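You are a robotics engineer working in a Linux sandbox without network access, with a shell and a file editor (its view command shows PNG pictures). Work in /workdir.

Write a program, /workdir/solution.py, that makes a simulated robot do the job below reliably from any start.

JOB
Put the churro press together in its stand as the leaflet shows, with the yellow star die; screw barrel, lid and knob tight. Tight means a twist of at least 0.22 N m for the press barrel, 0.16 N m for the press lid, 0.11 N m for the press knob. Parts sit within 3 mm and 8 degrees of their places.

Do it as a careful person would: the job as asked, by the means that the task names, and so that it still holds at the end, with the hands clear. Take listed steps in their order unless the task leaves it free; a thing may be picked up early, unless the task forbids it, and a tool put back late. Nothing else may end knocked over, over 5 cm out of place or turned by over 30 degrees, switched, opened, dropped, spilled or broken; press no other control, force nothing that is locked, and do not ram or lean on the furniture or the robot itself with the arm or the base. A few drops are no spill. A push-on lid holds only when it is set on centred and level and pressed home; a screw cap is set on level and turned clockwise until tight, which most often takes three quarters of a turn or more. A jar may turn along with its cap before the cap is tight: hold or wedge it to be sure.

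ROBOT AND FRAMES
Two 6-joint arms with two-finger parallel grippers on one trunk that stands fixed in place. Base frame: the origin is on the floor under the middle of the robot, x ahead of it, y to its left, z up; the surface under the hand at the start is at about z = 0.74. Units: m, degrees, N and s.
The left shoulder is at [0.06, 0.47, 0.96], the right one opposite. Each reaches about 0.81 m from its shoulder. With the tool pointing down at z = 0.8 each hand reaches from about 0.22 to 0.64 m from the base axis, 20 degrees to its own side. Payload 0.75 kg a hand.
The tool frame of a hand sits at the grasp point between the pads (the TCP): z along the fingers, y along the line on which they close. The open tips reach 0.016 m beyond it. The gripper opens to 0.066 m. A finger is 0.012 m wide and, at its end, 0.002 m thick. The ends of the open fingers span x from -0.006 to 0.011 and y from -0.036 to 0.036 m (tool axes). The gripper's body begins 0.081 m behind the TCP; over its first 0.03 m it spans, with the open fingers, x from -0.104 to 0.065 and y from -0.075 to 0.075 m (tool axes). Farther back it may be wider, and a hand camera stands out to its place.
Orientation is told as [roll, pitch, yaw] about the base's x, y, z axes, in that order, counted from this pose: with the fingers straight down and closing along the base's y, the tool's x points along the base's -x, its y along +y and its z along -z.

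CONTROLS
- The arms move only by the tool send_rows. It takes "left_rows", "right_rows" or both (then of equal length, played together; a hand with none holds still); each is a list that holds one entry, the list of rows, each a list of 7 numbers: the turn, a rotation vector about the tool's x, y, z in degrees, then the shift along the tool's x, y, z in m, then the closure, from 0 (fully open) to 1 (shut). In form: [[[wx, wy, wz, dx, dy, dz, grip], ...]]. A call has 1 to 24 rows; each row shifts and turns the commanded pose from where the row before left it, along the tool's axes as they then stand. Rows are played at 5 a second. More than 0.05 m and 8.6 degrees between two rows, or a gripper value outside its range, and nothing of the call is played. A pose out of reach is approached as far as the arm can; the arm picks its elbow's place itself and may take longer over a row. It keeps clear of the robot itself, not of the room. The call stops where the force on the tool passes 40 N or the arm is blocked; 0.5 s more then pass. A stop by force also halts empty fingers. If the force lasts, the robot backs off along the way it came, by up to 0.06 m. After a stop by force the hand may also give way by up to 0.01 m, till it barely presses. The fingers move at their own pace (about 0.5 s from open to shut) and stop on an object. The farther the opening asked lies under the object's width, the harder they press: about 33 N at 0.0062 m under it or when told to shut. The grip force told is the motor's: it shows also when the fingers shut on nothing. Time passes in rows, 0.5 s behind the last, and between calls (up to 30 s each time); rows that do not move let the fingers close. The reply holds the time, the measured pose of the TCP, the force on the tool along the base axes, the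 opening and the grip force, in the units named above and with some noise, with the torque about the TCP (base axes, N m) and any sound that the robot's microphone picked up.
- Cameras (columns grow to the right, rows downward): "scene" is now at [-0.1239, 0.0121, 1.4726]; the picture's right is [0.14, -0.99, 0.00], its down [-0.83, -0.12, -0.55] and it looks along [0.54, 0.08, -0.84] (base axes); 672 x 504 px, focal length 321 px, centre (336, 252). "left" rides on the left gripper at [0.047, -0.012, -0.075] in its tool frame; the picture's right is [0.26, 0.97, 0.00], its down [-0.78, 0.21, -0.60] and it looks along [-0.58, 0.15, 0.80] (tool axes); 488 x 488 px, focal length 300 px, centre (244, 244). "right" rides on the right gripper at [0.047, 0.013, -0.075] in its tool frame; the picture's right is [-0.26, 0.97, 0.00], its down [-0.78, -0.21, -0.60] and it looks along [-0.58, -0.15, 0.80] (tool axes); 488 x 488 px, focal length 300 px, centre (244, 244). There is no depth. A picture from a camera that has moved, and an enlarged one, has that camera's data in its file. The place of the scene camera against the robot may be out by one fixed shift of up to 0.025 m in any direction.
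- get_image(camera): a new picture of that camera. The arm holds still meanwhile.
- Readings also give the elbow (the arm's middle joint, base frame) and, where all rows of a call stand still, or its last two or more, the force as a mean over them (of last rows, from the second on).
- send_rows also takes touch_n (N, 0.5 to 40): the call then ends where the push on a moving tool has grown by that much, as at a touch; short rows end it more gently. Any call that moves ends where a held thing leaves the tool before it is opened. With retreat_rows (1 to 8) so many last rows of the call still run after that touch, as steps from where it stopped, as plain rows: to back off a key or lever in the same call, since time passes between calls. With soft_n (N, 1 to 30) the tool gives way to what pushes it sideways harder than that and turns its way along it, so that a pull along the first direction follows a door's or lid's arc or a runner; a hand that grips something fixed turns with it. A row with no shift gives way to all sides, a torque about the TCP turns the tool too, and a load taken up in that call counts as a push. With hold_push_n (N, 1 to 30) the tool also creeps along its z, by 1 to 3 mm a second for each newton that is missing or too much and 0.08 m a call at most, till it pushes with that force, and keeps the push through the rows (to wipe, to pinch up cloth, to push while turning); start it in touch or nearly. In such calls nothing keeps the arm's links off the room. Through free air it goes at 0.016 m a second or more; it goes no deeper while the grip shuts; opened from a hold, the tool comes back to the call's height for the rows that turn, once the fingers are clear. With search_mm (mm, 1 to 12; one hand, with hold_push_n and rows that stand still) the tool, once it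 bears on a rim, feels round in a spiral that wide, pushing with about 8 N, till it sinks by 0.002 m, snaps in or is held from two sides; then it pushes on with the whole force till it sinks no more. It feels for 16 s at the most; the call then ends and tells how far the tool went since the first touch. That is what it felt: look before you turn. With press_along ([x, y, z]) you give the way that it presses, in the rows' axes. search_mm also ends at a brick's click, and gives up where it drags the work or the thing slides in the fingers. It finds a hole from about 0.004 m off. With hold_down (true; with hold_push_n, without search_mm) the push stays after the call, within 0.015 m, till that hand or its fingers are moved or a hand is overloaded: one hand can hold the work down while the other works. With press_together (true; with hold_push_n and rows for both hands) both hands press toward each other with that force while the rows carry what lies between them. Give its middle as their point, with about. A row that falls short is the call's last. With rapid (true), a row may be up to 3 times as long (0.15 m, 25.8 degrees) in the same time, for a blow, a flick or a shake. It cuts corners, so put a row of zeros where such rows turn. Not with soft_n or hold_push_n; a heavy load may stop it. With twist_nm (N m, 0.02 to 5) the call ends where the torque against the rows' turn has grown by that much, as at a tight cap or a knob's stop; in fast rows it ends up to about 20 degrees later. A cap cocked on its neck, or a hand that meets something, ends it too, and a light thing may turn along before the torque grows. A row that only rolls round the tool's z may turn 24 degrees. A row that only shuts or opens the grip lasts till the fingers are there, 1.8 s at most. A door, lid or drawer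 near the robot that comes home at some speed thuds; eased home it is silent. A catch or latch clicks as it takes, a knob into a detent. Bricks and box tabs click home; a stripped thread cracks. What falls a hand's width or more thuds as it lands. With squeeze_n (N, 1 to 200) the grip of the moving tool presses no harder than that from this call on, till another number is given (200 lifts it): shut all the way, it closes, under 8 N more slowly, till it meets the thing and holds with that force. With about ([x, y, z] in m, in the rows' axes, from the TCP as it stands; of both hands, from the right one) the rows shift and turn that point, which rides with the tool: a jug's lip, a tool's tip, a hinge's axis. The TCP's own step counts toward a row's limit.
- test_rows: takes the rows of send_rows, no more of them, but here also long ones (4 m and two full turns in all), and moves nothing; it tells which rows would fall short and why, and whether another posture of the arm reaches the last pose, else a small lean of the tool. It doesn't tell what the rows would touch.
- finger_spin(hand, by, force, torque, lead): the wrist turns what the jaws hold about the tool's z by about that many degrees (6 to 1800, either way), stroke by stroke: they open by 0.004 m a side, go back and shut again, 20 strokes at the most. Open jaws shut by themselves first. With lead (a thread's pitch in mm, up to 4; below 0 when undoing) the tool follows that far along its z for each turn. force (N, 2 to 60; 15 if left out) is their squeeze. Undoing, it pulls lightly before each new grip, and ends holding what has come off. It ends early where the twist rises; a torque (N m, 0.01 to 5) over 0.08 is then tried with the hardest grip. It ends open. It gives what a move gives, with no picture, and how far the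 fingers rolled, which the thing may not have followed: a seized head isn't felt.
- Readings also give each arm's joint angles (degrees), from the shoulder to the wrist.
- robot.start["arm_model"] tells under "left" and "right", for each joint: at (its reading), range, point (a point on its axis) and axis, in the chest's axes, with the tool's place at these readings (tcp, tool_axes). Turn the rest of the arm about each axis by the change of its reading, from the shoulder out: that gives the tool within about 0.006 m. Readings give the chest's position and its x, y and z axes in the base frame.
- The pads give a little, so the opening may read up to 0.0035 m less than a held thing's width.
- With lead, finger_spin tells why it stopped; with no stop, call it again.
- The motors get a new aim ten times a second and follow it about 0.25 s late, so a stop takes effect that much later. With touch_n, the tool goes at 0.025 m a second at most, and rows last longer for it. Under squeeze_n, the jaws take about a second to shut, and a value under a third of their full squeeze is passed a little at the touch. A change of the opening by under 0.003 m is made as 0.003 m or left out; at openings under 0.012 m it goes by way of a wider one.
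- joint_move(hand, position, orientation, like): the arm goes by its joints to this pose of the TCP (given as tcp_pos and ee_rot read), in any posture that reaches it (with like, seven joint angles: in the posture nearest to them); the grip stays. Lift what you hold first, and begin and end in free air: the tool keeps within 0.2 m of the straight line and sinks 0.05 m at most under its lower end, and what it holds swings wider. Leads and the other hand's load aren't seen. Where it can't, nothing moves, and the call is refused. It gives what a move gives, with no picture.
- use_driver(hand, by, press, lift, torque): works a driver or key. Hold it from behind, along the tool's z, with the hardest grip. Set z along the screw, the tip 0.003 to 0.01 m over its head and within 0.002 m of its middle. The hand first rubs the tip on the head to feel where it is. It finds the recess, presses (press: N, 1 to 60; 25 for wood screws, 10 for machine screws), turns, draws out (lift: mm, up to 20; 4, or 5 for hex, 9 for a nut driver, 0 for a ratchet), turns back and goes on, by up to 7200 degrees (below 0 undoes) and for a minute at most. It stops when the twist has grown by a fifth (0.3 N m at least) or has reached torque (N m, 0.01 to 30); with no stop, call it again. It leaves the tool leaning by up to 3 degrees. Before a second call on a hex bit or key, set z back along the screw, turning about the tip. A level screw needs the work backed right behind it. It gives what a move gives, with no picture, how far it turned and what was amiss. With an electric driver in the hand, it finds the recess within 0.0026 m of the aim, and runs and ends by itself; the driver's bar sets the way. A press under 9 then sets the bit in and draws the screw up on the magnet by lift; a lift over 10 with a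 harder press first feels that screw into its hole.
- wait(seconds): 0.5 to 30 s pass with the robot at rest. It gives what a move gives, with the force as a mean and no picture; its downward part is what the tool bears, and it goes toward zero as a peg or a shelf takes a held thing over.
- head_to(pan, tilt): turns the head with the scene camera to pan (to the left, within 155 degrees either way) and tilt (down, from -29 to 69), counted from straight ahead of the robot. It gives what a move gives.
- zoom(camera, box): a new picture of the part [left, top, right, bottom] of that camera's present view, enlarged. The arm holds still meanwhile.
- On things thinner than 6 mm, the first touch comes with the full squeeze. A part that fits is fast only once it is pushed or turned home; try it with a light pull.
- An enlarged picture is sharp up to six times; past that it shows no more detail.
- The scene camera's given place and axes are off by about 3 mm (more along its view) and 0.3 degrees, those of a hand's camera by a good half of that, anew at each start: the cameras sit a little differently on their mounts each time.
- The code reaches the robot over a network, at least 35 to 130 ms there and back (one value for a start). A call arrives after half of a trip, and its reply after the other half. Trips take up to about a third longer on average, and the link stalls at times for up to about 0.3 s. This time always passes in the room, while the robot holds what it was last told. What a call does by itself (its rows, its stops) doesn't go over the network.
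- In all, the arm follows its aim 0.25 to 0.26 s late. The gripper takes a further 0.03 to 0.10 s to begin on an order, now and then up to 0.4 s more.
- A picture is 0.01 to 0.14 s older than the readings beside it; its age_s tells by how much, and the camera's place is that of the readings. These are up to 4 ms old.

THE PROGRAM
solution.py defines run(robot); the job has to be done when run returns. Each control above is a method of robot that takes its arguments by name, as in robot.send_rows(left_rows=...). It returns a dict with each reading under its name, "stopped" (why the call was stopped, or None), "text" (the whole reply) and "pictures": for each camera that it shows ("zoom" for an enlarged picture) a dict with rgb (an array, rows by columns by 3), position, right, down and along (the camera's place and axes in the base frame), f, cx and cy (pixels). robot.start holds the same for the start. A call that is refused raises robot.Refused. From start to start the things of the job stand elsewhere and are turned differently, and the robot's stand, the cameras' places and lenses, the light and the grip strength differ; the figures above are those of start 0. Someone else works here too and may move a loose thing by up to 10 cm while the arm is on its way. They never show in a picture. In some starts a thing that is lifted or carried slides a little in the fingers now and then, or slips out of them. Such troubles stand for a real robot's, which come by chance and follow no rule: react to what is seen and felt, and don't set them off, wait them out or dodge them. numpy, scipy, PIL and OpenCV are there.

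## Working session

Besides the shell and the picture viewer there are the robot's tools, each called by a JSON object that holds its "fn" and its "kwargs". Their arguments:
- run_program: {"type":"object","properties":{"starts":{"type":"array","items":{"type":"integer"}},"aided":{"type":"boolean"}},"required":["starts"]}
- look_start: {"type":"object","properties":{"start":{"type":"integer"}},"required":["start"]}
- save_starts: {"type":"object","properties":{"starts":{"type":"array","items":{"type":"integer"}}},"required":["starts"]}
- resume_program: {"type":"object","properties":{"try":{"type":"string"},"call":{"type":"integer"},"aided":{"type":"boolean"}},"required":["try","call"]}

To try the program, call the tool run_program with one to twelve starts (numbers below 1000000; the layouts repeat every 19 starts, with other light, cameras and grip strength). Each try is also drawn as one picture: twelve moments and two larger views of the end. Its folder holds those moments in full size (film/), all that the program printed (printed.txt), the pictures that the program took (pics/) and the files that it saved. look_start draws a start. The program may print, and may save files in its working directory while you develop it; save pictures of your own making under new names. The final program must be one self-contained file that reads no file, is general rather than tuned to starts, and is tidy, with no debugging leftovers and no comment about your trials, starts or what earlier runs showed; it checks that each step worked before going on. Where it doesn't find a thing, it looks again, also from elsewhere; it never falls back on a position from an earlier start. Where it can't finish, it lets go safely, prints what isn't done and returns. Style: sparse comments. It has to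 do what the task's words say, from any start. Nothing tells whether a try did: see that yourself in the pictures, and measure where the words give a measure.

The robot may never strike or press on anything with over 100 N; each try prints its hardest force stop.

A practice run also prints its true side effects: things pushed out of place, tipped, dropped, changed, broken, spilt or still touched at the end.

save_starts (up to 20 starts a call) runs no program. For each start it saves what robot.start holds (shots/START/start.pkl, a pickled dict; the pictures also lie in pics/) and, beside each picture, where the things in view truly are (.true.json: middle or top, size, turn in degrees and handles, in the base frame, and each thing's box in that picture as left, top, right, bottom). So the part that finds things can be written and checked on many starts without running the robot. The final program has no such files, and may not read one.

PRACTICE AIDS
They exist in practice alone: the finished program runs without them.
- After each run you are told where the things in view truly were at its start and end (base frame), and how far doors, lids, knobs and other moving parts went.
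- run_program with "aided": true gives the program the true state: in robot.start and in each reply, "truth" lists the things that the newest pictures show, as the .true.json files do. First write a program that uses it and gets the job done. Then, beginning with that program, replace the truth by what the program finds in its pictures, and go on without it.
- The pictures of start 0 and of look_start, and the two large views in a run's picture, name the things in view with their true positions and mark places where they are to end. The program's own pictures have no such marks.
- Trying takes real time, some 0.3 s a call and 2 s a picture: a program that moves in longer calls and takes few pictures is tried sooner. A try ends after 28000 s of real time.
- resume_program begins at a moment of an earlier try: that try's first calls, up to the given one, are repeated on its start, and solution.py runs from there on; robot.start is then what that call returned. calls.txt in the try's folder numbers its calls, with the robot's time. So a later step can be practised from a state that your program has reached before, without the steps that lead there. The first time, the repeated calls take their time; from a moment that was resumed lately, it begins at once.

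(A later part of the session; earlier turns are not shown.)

```bash
cd /workdir && ls -la . src dev runs | head -120 && cat src/a_geom.py && cat dev/kin0.py
```

```text
.:
total 44
drwxr-xr-x  9 agent agent 4096 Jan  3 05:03 .
drwxr-xr-x 22 root  root  4096 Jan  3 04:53 ..
drwxr-xr-x  2 agent agent 4096 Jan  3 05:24 dev
drwxr-xr-x  2 agent agent 4096 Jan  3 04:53 pics
drwxr-xr-x 17 agent agent 4096 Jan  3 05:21 runs
drwxr-xr-x 21 agent agent 4096 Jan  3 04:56 shots
-rw-r--r--  1 agent agent 5716 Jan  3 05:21 solution.py
drwxr-xr-x  2 agent agent 4096 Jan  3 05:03 src
drwxr-xr-x  3 agent agent 4096 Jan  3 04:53 start0
drwxr-xr-x  2 agent agent 4096 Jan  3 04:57 v

dev:
total 1100
drwxr-xr-x 2 agent agent    4096 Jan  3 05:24 .
drwxr-xr-x 9 agent agent    4096 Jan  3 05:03 ..
-rw-r--r-- 1 agent agent   11969 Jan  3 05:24 V.pkl
-rw-r--r-- 1 agent agent     979 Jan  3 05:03 env0.py
-rw-r--r-- 1 agent agent    5091 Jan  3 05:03 kin0.py
-rw-r--r-- 1 agent agent    1017 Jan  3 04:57 lay.py
-rw-r--r-- 1 agent agent     772 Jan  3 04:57 mont.py
-rw-r--r-- 1 agent agent 1022978 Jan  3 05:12 obs0.pkl
-rw-r--r-- 1 agent agent    1108 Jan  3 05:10 par.json
-rw-r--r-- 1 agent agent    6054 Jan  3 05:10 shapes0.py
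-rw-r--r-- 1 agent agent     778 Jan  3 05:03 t1.py
-rw-r--r-- 1 agent agent    1120 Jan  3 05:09 t2.py
-rw-r--r-- 1 agent agent    1227 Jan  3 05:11 t3.py
-rw-r--r-- 1 agent agent    1967 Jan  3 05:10 t4.py
-rw-r--r-- 1 agent agent     736 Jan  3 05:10 t5.py
-rw-r--r-- 1 agent agent    1914 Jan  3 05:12 t6.py
-rw-r--r-- 1 agent agent    1712 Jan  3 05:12 t7.py
-rw-r--r-- 1 agent agent    3561 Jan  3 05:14 t8.py
-rw-r--r-- 1 agent agent    3630 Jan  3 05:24 t8b.py
-rw-r--r-- 1 agent agent     777 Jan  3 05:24 t9.py
-rw-r--r-- 1 agent agent    4794 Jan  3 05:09 vis0.py

runs:
total 68
drwxr-xr-x 17 agent agent 4096 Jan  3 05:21 .
drwxr-xr-x  9 agent agent 4096 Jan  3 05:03 ..
drwxr-xr-x  4 agent agent 4096 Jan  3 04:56 002_start0
drwxr-xr-x  4 agent agent 4096 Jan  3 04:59 003_start0
drwxr-xr-x  4 agent agent 4096 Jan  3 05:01 004_start1
drwxr-xr-x  4 agent agent 4096 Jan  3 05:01 004_start3
drwxr-xr-x  4 agent agent 4096 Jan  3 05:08 005_start1
drwxr-xr-x  4 agent agent 4096 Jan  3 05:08 005_start13
drwxr-xr-x  4 agent agent 4096 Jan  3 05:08 005_start14
drwxr-xr-x  4 agent agent 4096 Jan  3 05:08 005_start18
drwxr-xr-x  4 agent agent 4096 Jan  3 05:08 005_start2
drwxr-xr-x  4 agent agent 4096 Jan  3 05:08 005_start4
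drwxr-xr-x  4 agent agent 4096 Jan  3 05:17 006_start1
drwxr-xr-x  4 agent agent 4096 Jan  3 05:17 006_start2
drwxr-xr-x  4 agent agent 4096 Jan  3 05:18 007_start1
drwxr-xr-x  4 agent agent 4096 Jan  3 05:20 008_start2
drwxr-xr-x  4 agent agent 4096 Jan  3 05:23 009_start2

src:
total 12
drwxr-xr-x 2 agent agent 4096 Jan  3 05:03 .
drwxr-xr-x 9 agent agent 4096 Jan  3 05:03 ..
-rw-r--r-- 1 agent agent 2113 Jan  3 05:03 a_geom.py
"""Assembles the churro press with two arms, guided by edge models of its parts."""
import cv2
import numpy as np
from scipy import ndimage
from scipy.spatial.transform import Rotation

MM = 1e-3
DEG = np.pi / 180
TABLE = 0.74
UP = np.array([0.0, 0.0, 1.0])
DOWN = np.diag([-1.0, 1.0, -1.0])
SIDE = {'left': 1, 'right': -1}
OTHER = {'left': 'right', 'right': 'left'}


class Trouble(Exception):
    """A step did not work out."""


# ---------------------------------------------------------------- geometry

def rot(v):
    return cv2.Rodrigues(np.asarray(v, float))[0]


def rotvec(R):
    return Rotation.from_matrix(R).as_rotvec()


def rx(a):
    return rot([a, 0, 0])


def ry(a):
    return rot([0, a, 0])


def rz(a):
    return rot([0, 0, a])


def pose(R=np.eye(3), p=(0, 0, 0)):
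    T = np.eye(4)
    T[:3, :3], T[:3, 3] = R, p
    return T


def inv(T):
    return pose(T[:3, :3].T, -T[:3, :3].T @ T[:3, 3])


def apply(T, P):
    return np.asarray(P) @ T[:3, :3].T + T[:3, 3]


def shifted(T, d):
    return pose(T[:3, :3], T[:3, 3] + d)


def nudged(T, d):
    """T moved in its own axes by d = (shift, rotation vector)."""
    return T @ pose(rot(d[3:]), d[:3])


def offset(A, B):
    """The d with nudged(A, d) == B."""
    D = inv(A) @ B
    return np.concatenate([D[:3, 3], rotvec(D[:3, :3])])


def norm(v):
    return np.linalg.norm(v, axis=-1)


def unit(v):
    v = np.asarray(v, float)
    return v / np.maximum(norm(v), 1e-12)[..., None]


def wrap(a, period=2 * np.pi):
    return (a + period / 2) % period - period / 2


def heading(v):
    return np.arctan2(v[1], v[0])


def swing(a, b):
    """The least rotation that takes direction a to b."""
    c = np.cross(a, b)
    axis = unit(c) if norm(c) > 1e-9 else unit(np.cross(a, [0.6, 0.8, 0.0]))
    return rot(axis * np.arctan2(norm(c), np.dot(a, b)))


def lean(T):
    return np.arccos(np.clip(T[2, 2], -1, 1))


def levelled(T):
    return pose(swing(T[:3, 2], UP) @ T[:3, :3], T[:3, 3])


def blend(A, B, t):
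    R = A[:3, :3] @ rot(t * rotvec(A[:3, :3].T @ B[:3, :3]))
    return pose(R, A[:3, 3] + t * (B[:3, 3] - A[:3, 3]))


import numpy as np, time, pickle, os
from scipy.spatial.transform import Rotation as Rot
np.set_printoptions(precision=4,suppress=True,linewidth=170)
DOWN=np.diag([-1.,1.,-1.])
def rv(v): return Rot.from_rotvec(v).as_matrix()
def logr(R): return Rot.from_matrix(R).as_rotvec()
def rx(a): return rv([a,0,0])
def ry(a): return rv([0,a,0])
def rz(a): return rv([0,0,a])
def pose(R,p):
    T=np.eye(4);T[:3,:3]=R;T[:3,3]=p;return T
def inv(T): return pose(T[:3,:3].T,-T[:3,:3].T@T[:3,3])
def read_pose(r,h):
    return pose(Rot.from_euler('xyz',r[h+'_ee_rot'],degrees=True).as_matrix()@DOWN,r[h+'_tcp_pos'])
def read_q(r,h):
    q=np.radians(np.delete(r[h+'_joint angles'],2))
    if h=='left': q=q*[-1,1,1,-1,1,-1]
    return q
def frames(q,h):
    s=1 if h=='left' else -1
    T=pose(rz(q[0]),[0.06,0.47*s,0.96]);F=[T]
    T=T@pose(ry(q[1]),[0,0,0]);F.append(T)
    T=T@pose(ry(q[2]-np.pi/2),[0.05955,0,0.3]);F.append(T)
    T=T@pose(rx(q[3]),[0.2,0,0]);F.append(T)
    T=T@pose(ry(q[4]),[0.1,0,0]);F.append(T)
    T=T@pose(rx(q[5]),[0.1047,0,0]);F.append(T)
    T=T@pose(ry(np.pi/2),[0.095,0,0]);F.append(T)
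    return F
def fk(q,h): return frames(q,h)[-1]
def rows_between(A,B,g,step=0.03,ang=7):
    d=B[:3,3]-A[:3,3];w=logr(A[:3,:3].T@B[:3,:3])
    n=int(max(1,np.ceil(np.linalg.norm(d)/step),np.ceil(np.degrees(np.linalg.norm(w))/ang)))
    rows=[]
    for i in range(n):
        R=A[:3,:3]@rv(w*i/n)
        rows.append([*map(float,np.degrees(w/n)),*map(float,R.T@d/n),g])
    return rows
UPPER=np.hypot(0.05955,0.3);BEND=np.arctan2(0.05955,0.3)
def wrap(a): return (a+np.pi)%(2*np.pi)-np.pi
def ik(T,h,near=None):
    s=1 if h=='left' else -1
    w=T[:3,3]-0.1997*T[:3,2]-[0.06,0.47*s,0.96]
    q1=np.arctan2(w[1],w[0]);r=np.hypot(w[0],w[1]);d=np.hypot(r,w[2])
    if d>UPPER+0.3: return None
    a=np.arccos((UPPER**2+d*d-0.09)/(2*UPPER*d));e=np.arccos((UPPER**2+0.09-d*d)/(0.6*UPPER))
    q2=np.arctan2(r,w[2])-a-BEND;q3=np.pi-e+BEND
    M=(rz(q1)@ry(q2+q3-np.pi/2)).T@T[:3,:3]@ry(-np.pi/2)
    q4,q5,q6=Rot.from_matrix(M).as_euler('XYX')
    if abs(q4)>np.pi/2+0.6: q4,q5,q6=wrap(q4+np.pi),-q5,wrap(q6+np.pi)
    return np.array([q1,q2,q3,q4,q5,q6])
def project(pic,P):
    d=np.asarray(P)-pic['position']
    z=d@pic['along']
    return np.stack([pic['cx']+pic['f']*(d@pic['right'])/z,pic['cy']+pic['f']*(d@pic['down'])/z],-1)
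class Bot:
    def __init__(s,robot):
        s.robot=robot;s.r=dict(robot.start);s.C={h:read_pose(s.r,h) for h in('left','right')};s.g={'left':0,'right':0};s.log=[];s.n=0
        s.truth={t['name']:t for t in s.r.get('truth',[])}
    def call(s,name,tag='',**k):
        r=getattr(s.robot,name)(**k);s.n+=1
        s.r.update({a:b for a,b in r.items() if a!='pictures'})
        for t in r.get('truth',[]): s.truth[t['name']]=t
        s.log.append(dict(n=s.n,name=name,tag=tag,k={a:b for a,b in k.items() if 'rows' not in a},r=dict(s.r),C={h:s.C[h].copy() for h in s.C}))
        return r
    def save(s): pickle.dump(s.log,open('log.pkl','wb'))
    def go(s,h,B,g=None,step=0.03,ang=7,still=1,**k):
        if g is not None: s.g[h]=g
        rows=rows_between(s.C[h],B,s.g[h],step,ang)+[[0,0,0,0,0,0,s.g[h]]]*still;s.C[h]=B.copy()
        for i in range(0,len(rows),24):
            r=s.call('send_rows',**{h+'_rows':[rows[i:i+24]]},**k)
            if r['stopped']: print('STOP',r['stopped']);break
        return r
    def T(s,h): return read_pose(s.r,h)
    def pic(s,cam,tag=''): return s.call('get_image',tag,camera=cam)['pictures'][cam]
    def zoom(s,cam,c,half,tag=''):
        W,H=(672,504) if cam=='scene' else (488,488)
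        hx,hy=half*W/H,half
        x=float(np.clip(c[0],hx,W-hx));y=float(np.clip(c[1],hy,H-hy))
        return s.call('zoom',tag,camera=cam,box=[x-hx,y-hy,x+hx,y+hy])['pictures']['zoom']
def look_pose(h,P,d,yaw=None,pitch=0):
    s=1 if h=='left' else -1
    if yaw is None: yaw=np.arctan2(P[1]-0.47*s,P[0]-0.06)
    R=rz(yaw)@ry(-pitch)@DOWN
    c=np.array([0.047,-0.012*s,-0.075]);a=np.array([-0.58,0.15*s,0.8])
    return pose(R,np.array(P)-R@(c+a*d))
GP=np.array([[x,y,z] for x in(-.104,-.05,0,.065) for y in(-.075,-.03,.03,.075) for z in(-.081,-.12)]+[[x,y,z] for x in (-.01,.01) for y in(-.04,.04) for z in(.016,-.02,-.05)]+[[.047,0,-.06]])
def okpose(b,h,T):
    q=ik(T,h)
    if q is None or not(0.3<q[4]<2.0) or abs(q[3])>1.3 or q[2]<0.5 or q[2]>2.75 or q[1]<-0.8 or abs(q[5])>2.9: return False
    P=GP@T[:3,:3].T+T[:3,3]
    if P[:,2].min()<0.79: return False
    if ((P[:,0]<0.17)&(P[:,2]<0.87)).any(): return False
    lx=b.truth['nozzle tray']['centre'][0]+0.17
    if (P[:,0]>lx+(P[:,2]-0.74)*0.3).any(): return False
    for n,r in(('press piston',.05),('press barrel',.07),('press stand',.08)):
        t=b.truth[n]
        if ((np.linalg.norm(P[:,:2]-t['centre'][:2],axis=1)<r)&(P[:,2]<t['foot_top_z'][1]+.025)).any(): return False
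    return True
def okpath(b,h,A,B):
    w=logr(A[:3,:3].T@B[:3,:3])
    Ts=[pose(A[:3,:3]@rv(w*t),A[:3,3]+t*(B[:3,3]-A[:3,3])) for t in np.linspace(0.04,1,25)]
    return all(okpose(b,h,T) for T in Ts[::-1]) and np.abs(np.diff([ik(T,h) for T in Ts],axis=0)).max()<0.5
```

```bash
cd /workdir && cat dev/shapes0.py && cat dev/par.json && cat dev/vis0.py && cat dev/env0.py && cat dev/mont.py
```

```text
def polygon(sides, flats):
    a = (np.arange(sides) + 0.5) * 2 * np.pi / sides
    return np.stack([np.cos(a), np.sin(a)], 1) * flats / 2 / np.cos(np.pi / sides)

def rectangle(x, y):
    return np.array([[x, y], [-x, y], [-x, -y], [x, -y]]) / 2

def crossing(section, o, d, grow):
    """Where rays o + t d enter and leave an endless prism (a radius or a convex polygon)."""
    if np.ndim(section) == 0:
        a = np.maximum((d * d).sum(1), 1e-12)
        b = (o * d).sum(1) / a
        disc = b * b - ((o * o).sum(1) - (section + grow) ** 2) / a
        root = np.sqrt(np.maximum(disc, 0))
        return -b - root, -b + root
    side = np.roll(section, -1, 0) - section
    out = unit(side[:, ::-1] * [1, -1])
    rate = d @ out.T + 1e-12
    t = ((out * section).sum(1) + grow - o @ out.T) / rate
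    return np.where(rate < 0, t, -9).max(1), np.where(rate > 0, t, 9).min(1)

class Shape:
    """A stack of hollow prisms along z, with the edges that show in pictures. Given in mm."""
    def __init__(self, spacing=1.5):
        self.spacing = spacing; self.solids = []; self.rows=[]; self.count=0
    def solid(self, section, z0, z1, hole=None):
        self.solids.append((np.multiply(section, MM), z0 * MM, z1 * MM, None if hole is None else np.multiply(hole, MM)))
        return self
    def _add(self, P, T, radius=0, n1=0, n2=0):
        z=np.zeros_like(P)
        self.rows.append(np.hstack([P*MM, T+z, n1+z, n2+z, np.full((len(P),1),radius*MM), np.full((len(P),1),self.count)]))
        self.edges=np.vstack(self.rows); return self
    def rim(self, section, z, radius=0, up=1, n=None):
        self.count+=1
        if np.ndim(section) == 0:
            a = np.linspace(0, 2*np.pi, n or 64, endpoint=False)
            out = np.stack([np.cos(a), np.sin(a), 0*a], 1)
            return self._add(out*(section-radius) + UP*(z-up*radius), np.cross(UP, out), radius, out, UP*up)
        C = np.c_[section, np.full(len(section), z)]
        for A, B in zip(C, np.roll(C, -1, 0)):
            t = np.linspace(0.07, 0.93, n or 12)[:, None]
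            out = unit(np.cross(B-A, UP))
            self._add(A + t*(B-A) - radius*(out+UP*up), unit(B-A), radius, out, UP*up)
        return self
    def wall(self, section, z0, z1, n=8):
        self.count+=1
        Z = np.linspace(z0, z1, n+2)[1:-1, None]*UP
        if np.ndim(section) == 0:
            return self._add(Z, UP, section)._add(Z, -UP, section)
        for c in section: self._add(Z + [*c, 0], UP)
        return self
    def hides(self, P, eye, grow=-0.15*MM):
        d = eye - P
        hidden = np.zeros(len(P), bool)
        for section, z0, z1, hole in self.solids:
            a, b = crossing(section, P[:, :2], d[:, :2], grow)
            t = (np.array([[z0 - grow], [z1 + grow]]) - P[:, 2]) / (d[:, 2] + 1e-12)
            a, b = np.maximum(np.maximum(a, t.min(0)), 0), np.minimum(np.minimum(b, t.max(0)), 1)
            hit = b > a
            if hole is not None:
                c, e = crossing(hole, P[:, :2], d[:, :2], -grow)
                hit &= (c > a) | (e < b)
            hidden |= hit
        return hidden
    def points(self, eye):
        E = self.edges
        P, T, n1, n2, radius = E[:, :3], E[:, 3:6], E[:, 6:9], E[:, 9:12], E[:, 12]
        view = eye - P
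        view = view - T*(view*T).sum(1)[:,None]
        n = unit(np.cross(T, view))
        n *= np.where((n*(n1+n2)).sum(1) < 0, -1, 1)[:, None]
        s = np.minimum(radius/np.maximum(norm(view),1e-9),1)[:,None]
        n = n*np.sqrt(1-s*s)+unit(view)*s
        ok = (radius == 0) | (((n*n1).sum(1) >= 0) & ((n*n2).sum(1) >= 0))
        return P + radius[:, None]*n, T, ok
    def outline(self, eye):
        P,T,ok=self.points(eye)
        ok &= ~self.hides(P, eye)
        return P[ok], T[ok], np.flatnonzero(ok)

PAR={
'stand':dict(W=140,hb=24,rb=2.0,R=38,H=51,AF=53,zf=39,rh=15),
'ring':dict(AF=51,H=24,rb=21.5,zf=3,rh=14),
'die':dict(R=20.5,H=18,z0=10,rs=11),
'seal':dict(R=20.5,ri=17.5,H=4),
'barrel':dict(Rb=20.5,R=21,Rt=23.5,H=130,zt=117,ri=18,Rc=22),
'piston':dict(R=17,hh=16,rr=5.5,zs=172,rp=3,H=196),
'lid':dict(R=27.5,h=14,Rb=11,H=22,ri=6),
'bar':dict(L=120,W=22,H=16,ri=3.5),
'knob':dict(R=15,H=27,z0=11,a=4,rn=10,b=2),
}
def make(name,p=None):
    p=type('P',(),p or PAR[name]);s=Shape()
    if name=='stand':
        sq=rectangle(p.W,p.W);hx=polygon(6,p.AF)
        s.solid(rectangle(p.W-p.rb*.7,p.W-p.rb*.7),0,p.hb-p.rb*.35).solid(p.R,p.hb-1,p.zf,p.rh).solid(p.R,p.zf-1,p.H,hx)
        s.rim(sq,p.hb,p.rb,n=20).rim(p.R,p.H).rim(p.R,p.hb).wall(p.R,p.hb,p.H).rim(hx,p.H).rim(hx,p.zf).rim(p.rh,p.zf,n=40).rim(p.rh,p.hb,n=40)
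    if name=='ring':
        hx=polygon(6,p.AF)
        s.solid(hx,0,p.zf,p.rh).solid(hx,0,p.H,p.rb).rim(hx,p.H).rim(hx,0).wall(hx,0,p.H).rim(p.rb,p.H).rim(p.rh,p.zf,n=40).rim(p.rh,0,n=40).rim(p.rb,p.zf,n=40)
    if name=='die':
        s.solid(p.R,p.z0,p.H).solid(p.rs,0,p.H).rim(p.R,p.H).rim(p.R,p.z0).wall(p.R,p.z0,p.H,3).rim(p.rs,0,n=32).wall(p.rs,0,p.z0,4)
    if name=='seal':
        s.solid(p.R,0,p.H,p.ri).rim(p.R,p.H).rim(p.R,0).rim(p.ri,p.H).rim(p.ri,0)
    if name=='barrel':
        s.solid(p.Rb,0,12,p.ri).solid(p.R,10,p.H,p.ri).solid(p.Rt,p.zt,p.H-1.5,p.ri).rim(p.ri,p.H).rim(p.Rc,p.H).wall(p.Rt,p.zt,p.H-1.5,5).wall(p.R,12,p.zt,30).rim(p.Rb,0)
    if name=='piston':
        s.solid(p.R,0,p.hh).solid(p.rr,0,p.zs).solid(p.rp,0,p.H).rim(p.R,p.hh).rim(p.R,0).wall(p.R,0,p.hh).wall(p.rr,p.hh,p.zs,40).rim(p.rr,p.zs,n=24).wall(p.rp,p.zs,p.H).rim(p.rp,p.H,n=16).rim(p.rr,p.hh,n=24)
    if name=='lid':
        s.solid(p.R,0,p.h,p.ri).solid(p.Rb,p.h-1,p.H,p.ri).rim(p.R,p.h).rim(p.R,0).wall(p.R,0,p.h,4).rim(p.Rb,p.H,n=40).rim(p.Rb,p.h,n=40).rim(p.ri,p.H,n=32)
    if name=='bar':
        r=rectangle(p.L,p.W)
        s.solid(r,0,p.H,p.ri).rim(r,p.H,n=20).rim(r,0,n=20).wall(r,0,p.H,4).rim(p.ri,p.H,n=24)
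    if name=='knob':
        s.solid(p.R-.35*p.a,p.z0+.35*p.b,p.H-.35*p.a).solid(p.R,p.z0+p.b,p.H-p.a).solid(p.rn,0,p.z0+2).rim(p.R,p.H,p.a).rim(p.R,p.z0,p.b,-1).wall(p.R,p.z0+p.b,p.H-p.a,4).rim(p.rn,0,n=40).wall(p.rn,0,p.z0,5)
    return s
{"stand": {"W": 140, "hb": 28.295717193518584, "rb": 3.9778679831862735, "R": 40.02460447757487, "H": 51, "AF": 52.186393422362684, "zf": 40.07655309841561, "rh": 15.711211073281035}, "ring": {"AF": 51, "H": 23.861745255061994, "rb": 21.07107456462649, "zf": 2.9276706808242845, "rh": 13.865024454330086}, "die": {"R": 20.5, "H": 18, "z0": 9.837135809323511, "rs": 11.0}, "seal": {"R": 20.5, "ri": 17.559475074315774, "H": 3.7027308577079165}, "barrel": {"Rb": 20.706553845213772, "R": 21.67901750075027, "Rt": 23.775049069402616, "H": 130, "zt": 116.24113274888744, "ri": 19.18640953318911, "Rc": 22.8330283972952}, "piston": {"R": 17.05246252396533, "hh": 16.464735222224622, "rr": 5.359366168840501, "zs": 171.81691171866856, "rp": 2.938426367184144, "H": 196}, "lid": {"R": 27.5, "h": 13.700188100140885, "Rb": 11.762369378197693, "H": 21.60501374330501, "ri": 6.328006923914507}, "bar": {"L": 120, "W": 21.86247241022182, "H": 15.671753674412521, "ri": 3.5640267443201057}, "knob": {"R": 15, "H": 24.43657273060718, "z0": 14.269721493197837, "a": 2.2204837038447716, "rn": 9.505109126877002, "b": 0.05}}class Picture:
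    def __init__(self, data):
        self.rgb = np.asarray(data['rgb']); self.f=data['f']; self.c=np.array([data['cx'],data['cy']])-0.5
        self.size=np.array(self.rgb.shape[1::-1])
        U,_,V=np.linalg.svd(np.stack([data['right'],data['down'],data['along']],1))
        self.told=pose(U@V,data['position'])
        self._g=None
    @property
    def grad(self):
        if self._g is None:
            L=np.sqrt(self.rgb.astype(np.float32)/255+0.02)
            L=cv2.GaussianBlur(L,(0,0),0.9)
            r,g,b=L[...,0],L[...,1],L[...,2]
            F=np.stack([(r+g+b)/3,(r-g)*1.0,((r+g)/2-b)*0.8],-1)
            self._g=np.concatenate([cv2.Sobel(F,-1,1,0)/8,cv2.Sobel(F,-1,0,1)/8],-1)
        return self._g
    def pixels(self,P):
        return self.c+self.f*P[...,:2]/np.maximum(P[...,2:],1e-3)
    def inside(self,uv,m=3):
        return ((uv>m)&(uv<self.size-1-m)).all(-1)
    def across(self,uv,n,s):
        """edge strength across lines at offsets s"""
        X=(uv[:,None]+n[:,None]*s[None,:,None]).astype(np.float32)
        gx=cv2.remap(self.grad[...,:3],X,None,cv2.INTER_CUBIC);gy=cv2.remap(self.grad[...,3:],X,None,cv2.INTER_CUBIC)
        a=norm(gx*n[:,None,:1]+gy*n[:,None,1:]);b=norm(gx*n[:,None,1:]-gy*n[:,None,:1])
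        return np.maximum(a-b,0)
    def oriented(self,blur):
        gx,gy=self.grad[...,:3],self.grad[...,3:]
        xx,xy,yy=(gx*gx).sum(-1),(gx*gy).sum(-1),(gy*gy).sum(-1)
        out=[]
        for a in np.arange(12)*np.pi/12:
            c,s=np.cos(a),np.sin(a)
            A=np.maximum(xx*c*c+2*xy*c*s+yy*s*s,0);e=np.maximum(np.sqrt(A)-1.5*np.sqrt(np.maximum(xx+yy-A,0))-0.002,0)
            e=(e/(e+0.012)).astype(np.float32)
            out.append(cv2.GaussianBlur(cv2.dilate(e,np.ones((blur,blur))),(0,0),blur/2))
        return np.array(out)
def image_edges(pic,T,P,Tn):
    Q=apply(T,P);uv=pic.pixels(Q);t=unit(pic.pixels(Q+1e-4*Tn@T[:3,:3].T)-uv)
    return Q,uv,t[:,::-1]*[1,-1]
def coarse(pic,shape,T,reach,mask=None,top=1):
    P,Tn,_=shape.outline(inv(T)[:3,3]);Q,uv,n=image_edges(pic,T,P,Tn)
    O=np.pad(pic.oriented(5),((0,0),(2*reach,)*2,(2*reach,)*2))
    ok=pic.inside(uv,-reach+1)
    k=np.round(np.arctan2(n[:,1],n[:,0])/np.pi*12).astype(int)%12
    S=np.zeros((2*reach+1,)*2,np.float32)
    for (u,v),b in zip(np.round(uv[ok]).astype(int)+reach,k[ok]): S+=O[b,v:v+2*reach+1,u:u+2*reach+1]
    v,u=np.unravel_index(S.argmax(),S.shape)
    c=Q.mean(0);d=c+np.array([u-reach,v-reach,0])*c[2]/pic.f
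    return shifted(T,d-c),S.max()/len(P)
def refine(pic,shape,T,prior,info,hidden=None,ranges=(12,8,6,4,3,2,2)):
    for reach in ranges:
        P,Tn,idx=shape.outline(inv(T)[:3,3]);Q,uv,n=image_edges(pic,T,P,Tn)
        ok=pic.inside(uv)
        if hidden: ok&=~hidden(Q)
        if ok.sum()<12: return None
        P,Q,uv,n,idx=P[ok],Q[ok],uv[ok],n[ok],idx[ok]
        s=np.arange(-reach-0.5,reach+0.6,0.5);E=pic.across(uv,n,s)
        peak=(E[:,1:-1]>=E[:,:-2])&(E[:,1:-1]>E[:,2:])
        val=peak*E[:,1:-1]/(E[:,1:-1]+0.03)*np.exp(-0.5*(s[1:-1]/(0.7*reach))**2)
        j=val.argmax(1)+1;i=np.arange(len(j));a,b,c=E[i,j-1],E[i,j],E[i,j+1]
        r=s[j]+0.25*np.clip((a-c)/np.minimum(a-2*b+c,-1e-9),-1,1)
        w0=(val.max(1)>0)*b*b/(b*b+0.007**2)
        g=np.c_[n,-(n*Q[:,:2]).sum(1)/Q[:,2]]*(pic.f/Q[:,2:])@T[:3,:3]
        J=np.c_[g,np.cross(P,g)]
        sig=np.hypot(0.35,0.08*MM*pic.f/Q[:,2].mean());scale=min(1,30/len(r))/sig**2
        e0=offset(T,prior);d=np.zeros(6)
        for _ in range(4):
            w=w0/(1+((r-J@d)/(0.3*reach+0.1))**2)**2
            H=(J.T*w)@J*scale
            d=np.linalg.solve(H+info,(J.T*w)@r*scale+info@e0)
        T=nudged(T,d)
    res=r-J@d
    return dict(T=T,H=H,score=float((w0*(abs(res)<1.2)).mean()),n=len(r),uv=uv+n*r[:,None],nrm=n,w=w,w0=w0,idx=idx,res=res)
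def draw(pic,shape,T,fit=None,img=None,k=2):
    if img is None: img=cv2.resize(pic.rgb,None,fx=k,fy=k,interpolation=cv2.INTER_CUBIC)
    P,Tn,_=shape.outline(inv(T)[:3,3]);uv=pic.pixels(apply(T,P))
    for p in uv: cv2.circle(img,tuple(np.round(((p+.5)*k-.5)*16).astype(int).tolist()),20,(0,255,255),-1,cv2.LINE_AA,4)
    return img
from scipy.spatial import ConvexHull
FINGER=np.array([[x,y,z] for z,xs,ys in((17,(-5,7),(0,2)),(-45,(-22,22),(0,23)),(-82,(-22,22),(0,26))) for x in xs for y in ys])*MM
FEQ=np.unique(ConvexHull(FINGER).equations.round(6),axis=0)
def hull_hides(eq,P,eye,margin):
    rate=(eye-P)@eq[:,:3].T+1e-12
    t=(margin-eq[:,3]-P@eq[:,:3].T)/rate
    return np.where(rate<0,t,0).max(1).clip(0)<np.where(rate>0,t,1).min(1).clip(None,1)
def finger_mask(M,w,margin=0.003):
    def hidden(Q):
        P=apply(M,Q);o=np.zeros(len(P),bool)
        for sg in(1,-1): o|=hull_hides(FEQ,P*[1,sg,1]-[0,w/2,0],M[:3,3]*[1,sg,1]-[0,w/2,0],margin)
        return o
    return hidden
import sys,json,pickle,glob,os
sys.path.insert(0,'/workdir/dev')
from kin0 import read_pose,read_q,fk,ik,frames
from PIL import Image
from mont import mont
for f in ('src/a_geom.py','dev/shapes0.py','dev/vis0.py'): exec(compile(open('/workdir/'+f).read(),f,'exec'))
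NAMES={'stand':'press stand','ring':'nozzle ring','die':'star die','seal':'sealing ring','barrel':'press barrel','piston':'press piston','lid':'press lid','bar':'handle bar','knob':'press knob'}
SHORT={v:k for k,v in NAMES.items()}
def load(f):
    d=json.load(open(f[:-4]+'.json'));d['rgb']=np.array(Image.open(f).convert('RGB'));return Picture(d)
def true_pose(t):
    return pose(rz(t['yaw']*DEG),[*t['centre'][:2],t['foot_top_z'][0]])
def run_pics(d):
    L=[e for e in pickle.load(open(d+'/log.pkl','rb')) if e['name'] in('zoom','get_image')]
    F=sorted(glob.glob(d+'/pics/*.png'),key=lambda f:int(os.path.basename(f).split('_')[0]))[3:]
    assert len(L)==len(F),(len(L),len(F))
    return list(zip(L,F))
import sys
from PIL import Image, ImageDraw
def mont(files,out,cols=2,scale=1.0,label=True):
    ims=[Image.open(f).convert('RGB') if isinstance(f,str) else Image.fromarray(f) for f in files]
    ims=[i.resize((int(i.width*scale),int(i.height*scale)),Image.LANCZOS) for i in ims]
    w=max(i.width for i in ims);h=max(i.height for i in ims)
    rows=(len(ims)+cols-1)//cols
    M=Image.new('RGB',(w*cols,h*rows))
    for k,i in enumerate(ims):
        if label and isinstance(files[k],str):
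            p=files[k].split('/'); ImageDraw.Draw(i).text((2,2),(p[-3]+' ' if len(p)>2 else '')+p[-1][:-4],fill=(0,255,255))
        M.paste(i,((k%cols)*w,(k//cols)*h))
    M.save(out)
if __name__=='__main__':
    mont(sys.argv[4:],sys.argv[1],int(sys.argv[2]),float(sys.argv[3]))
```

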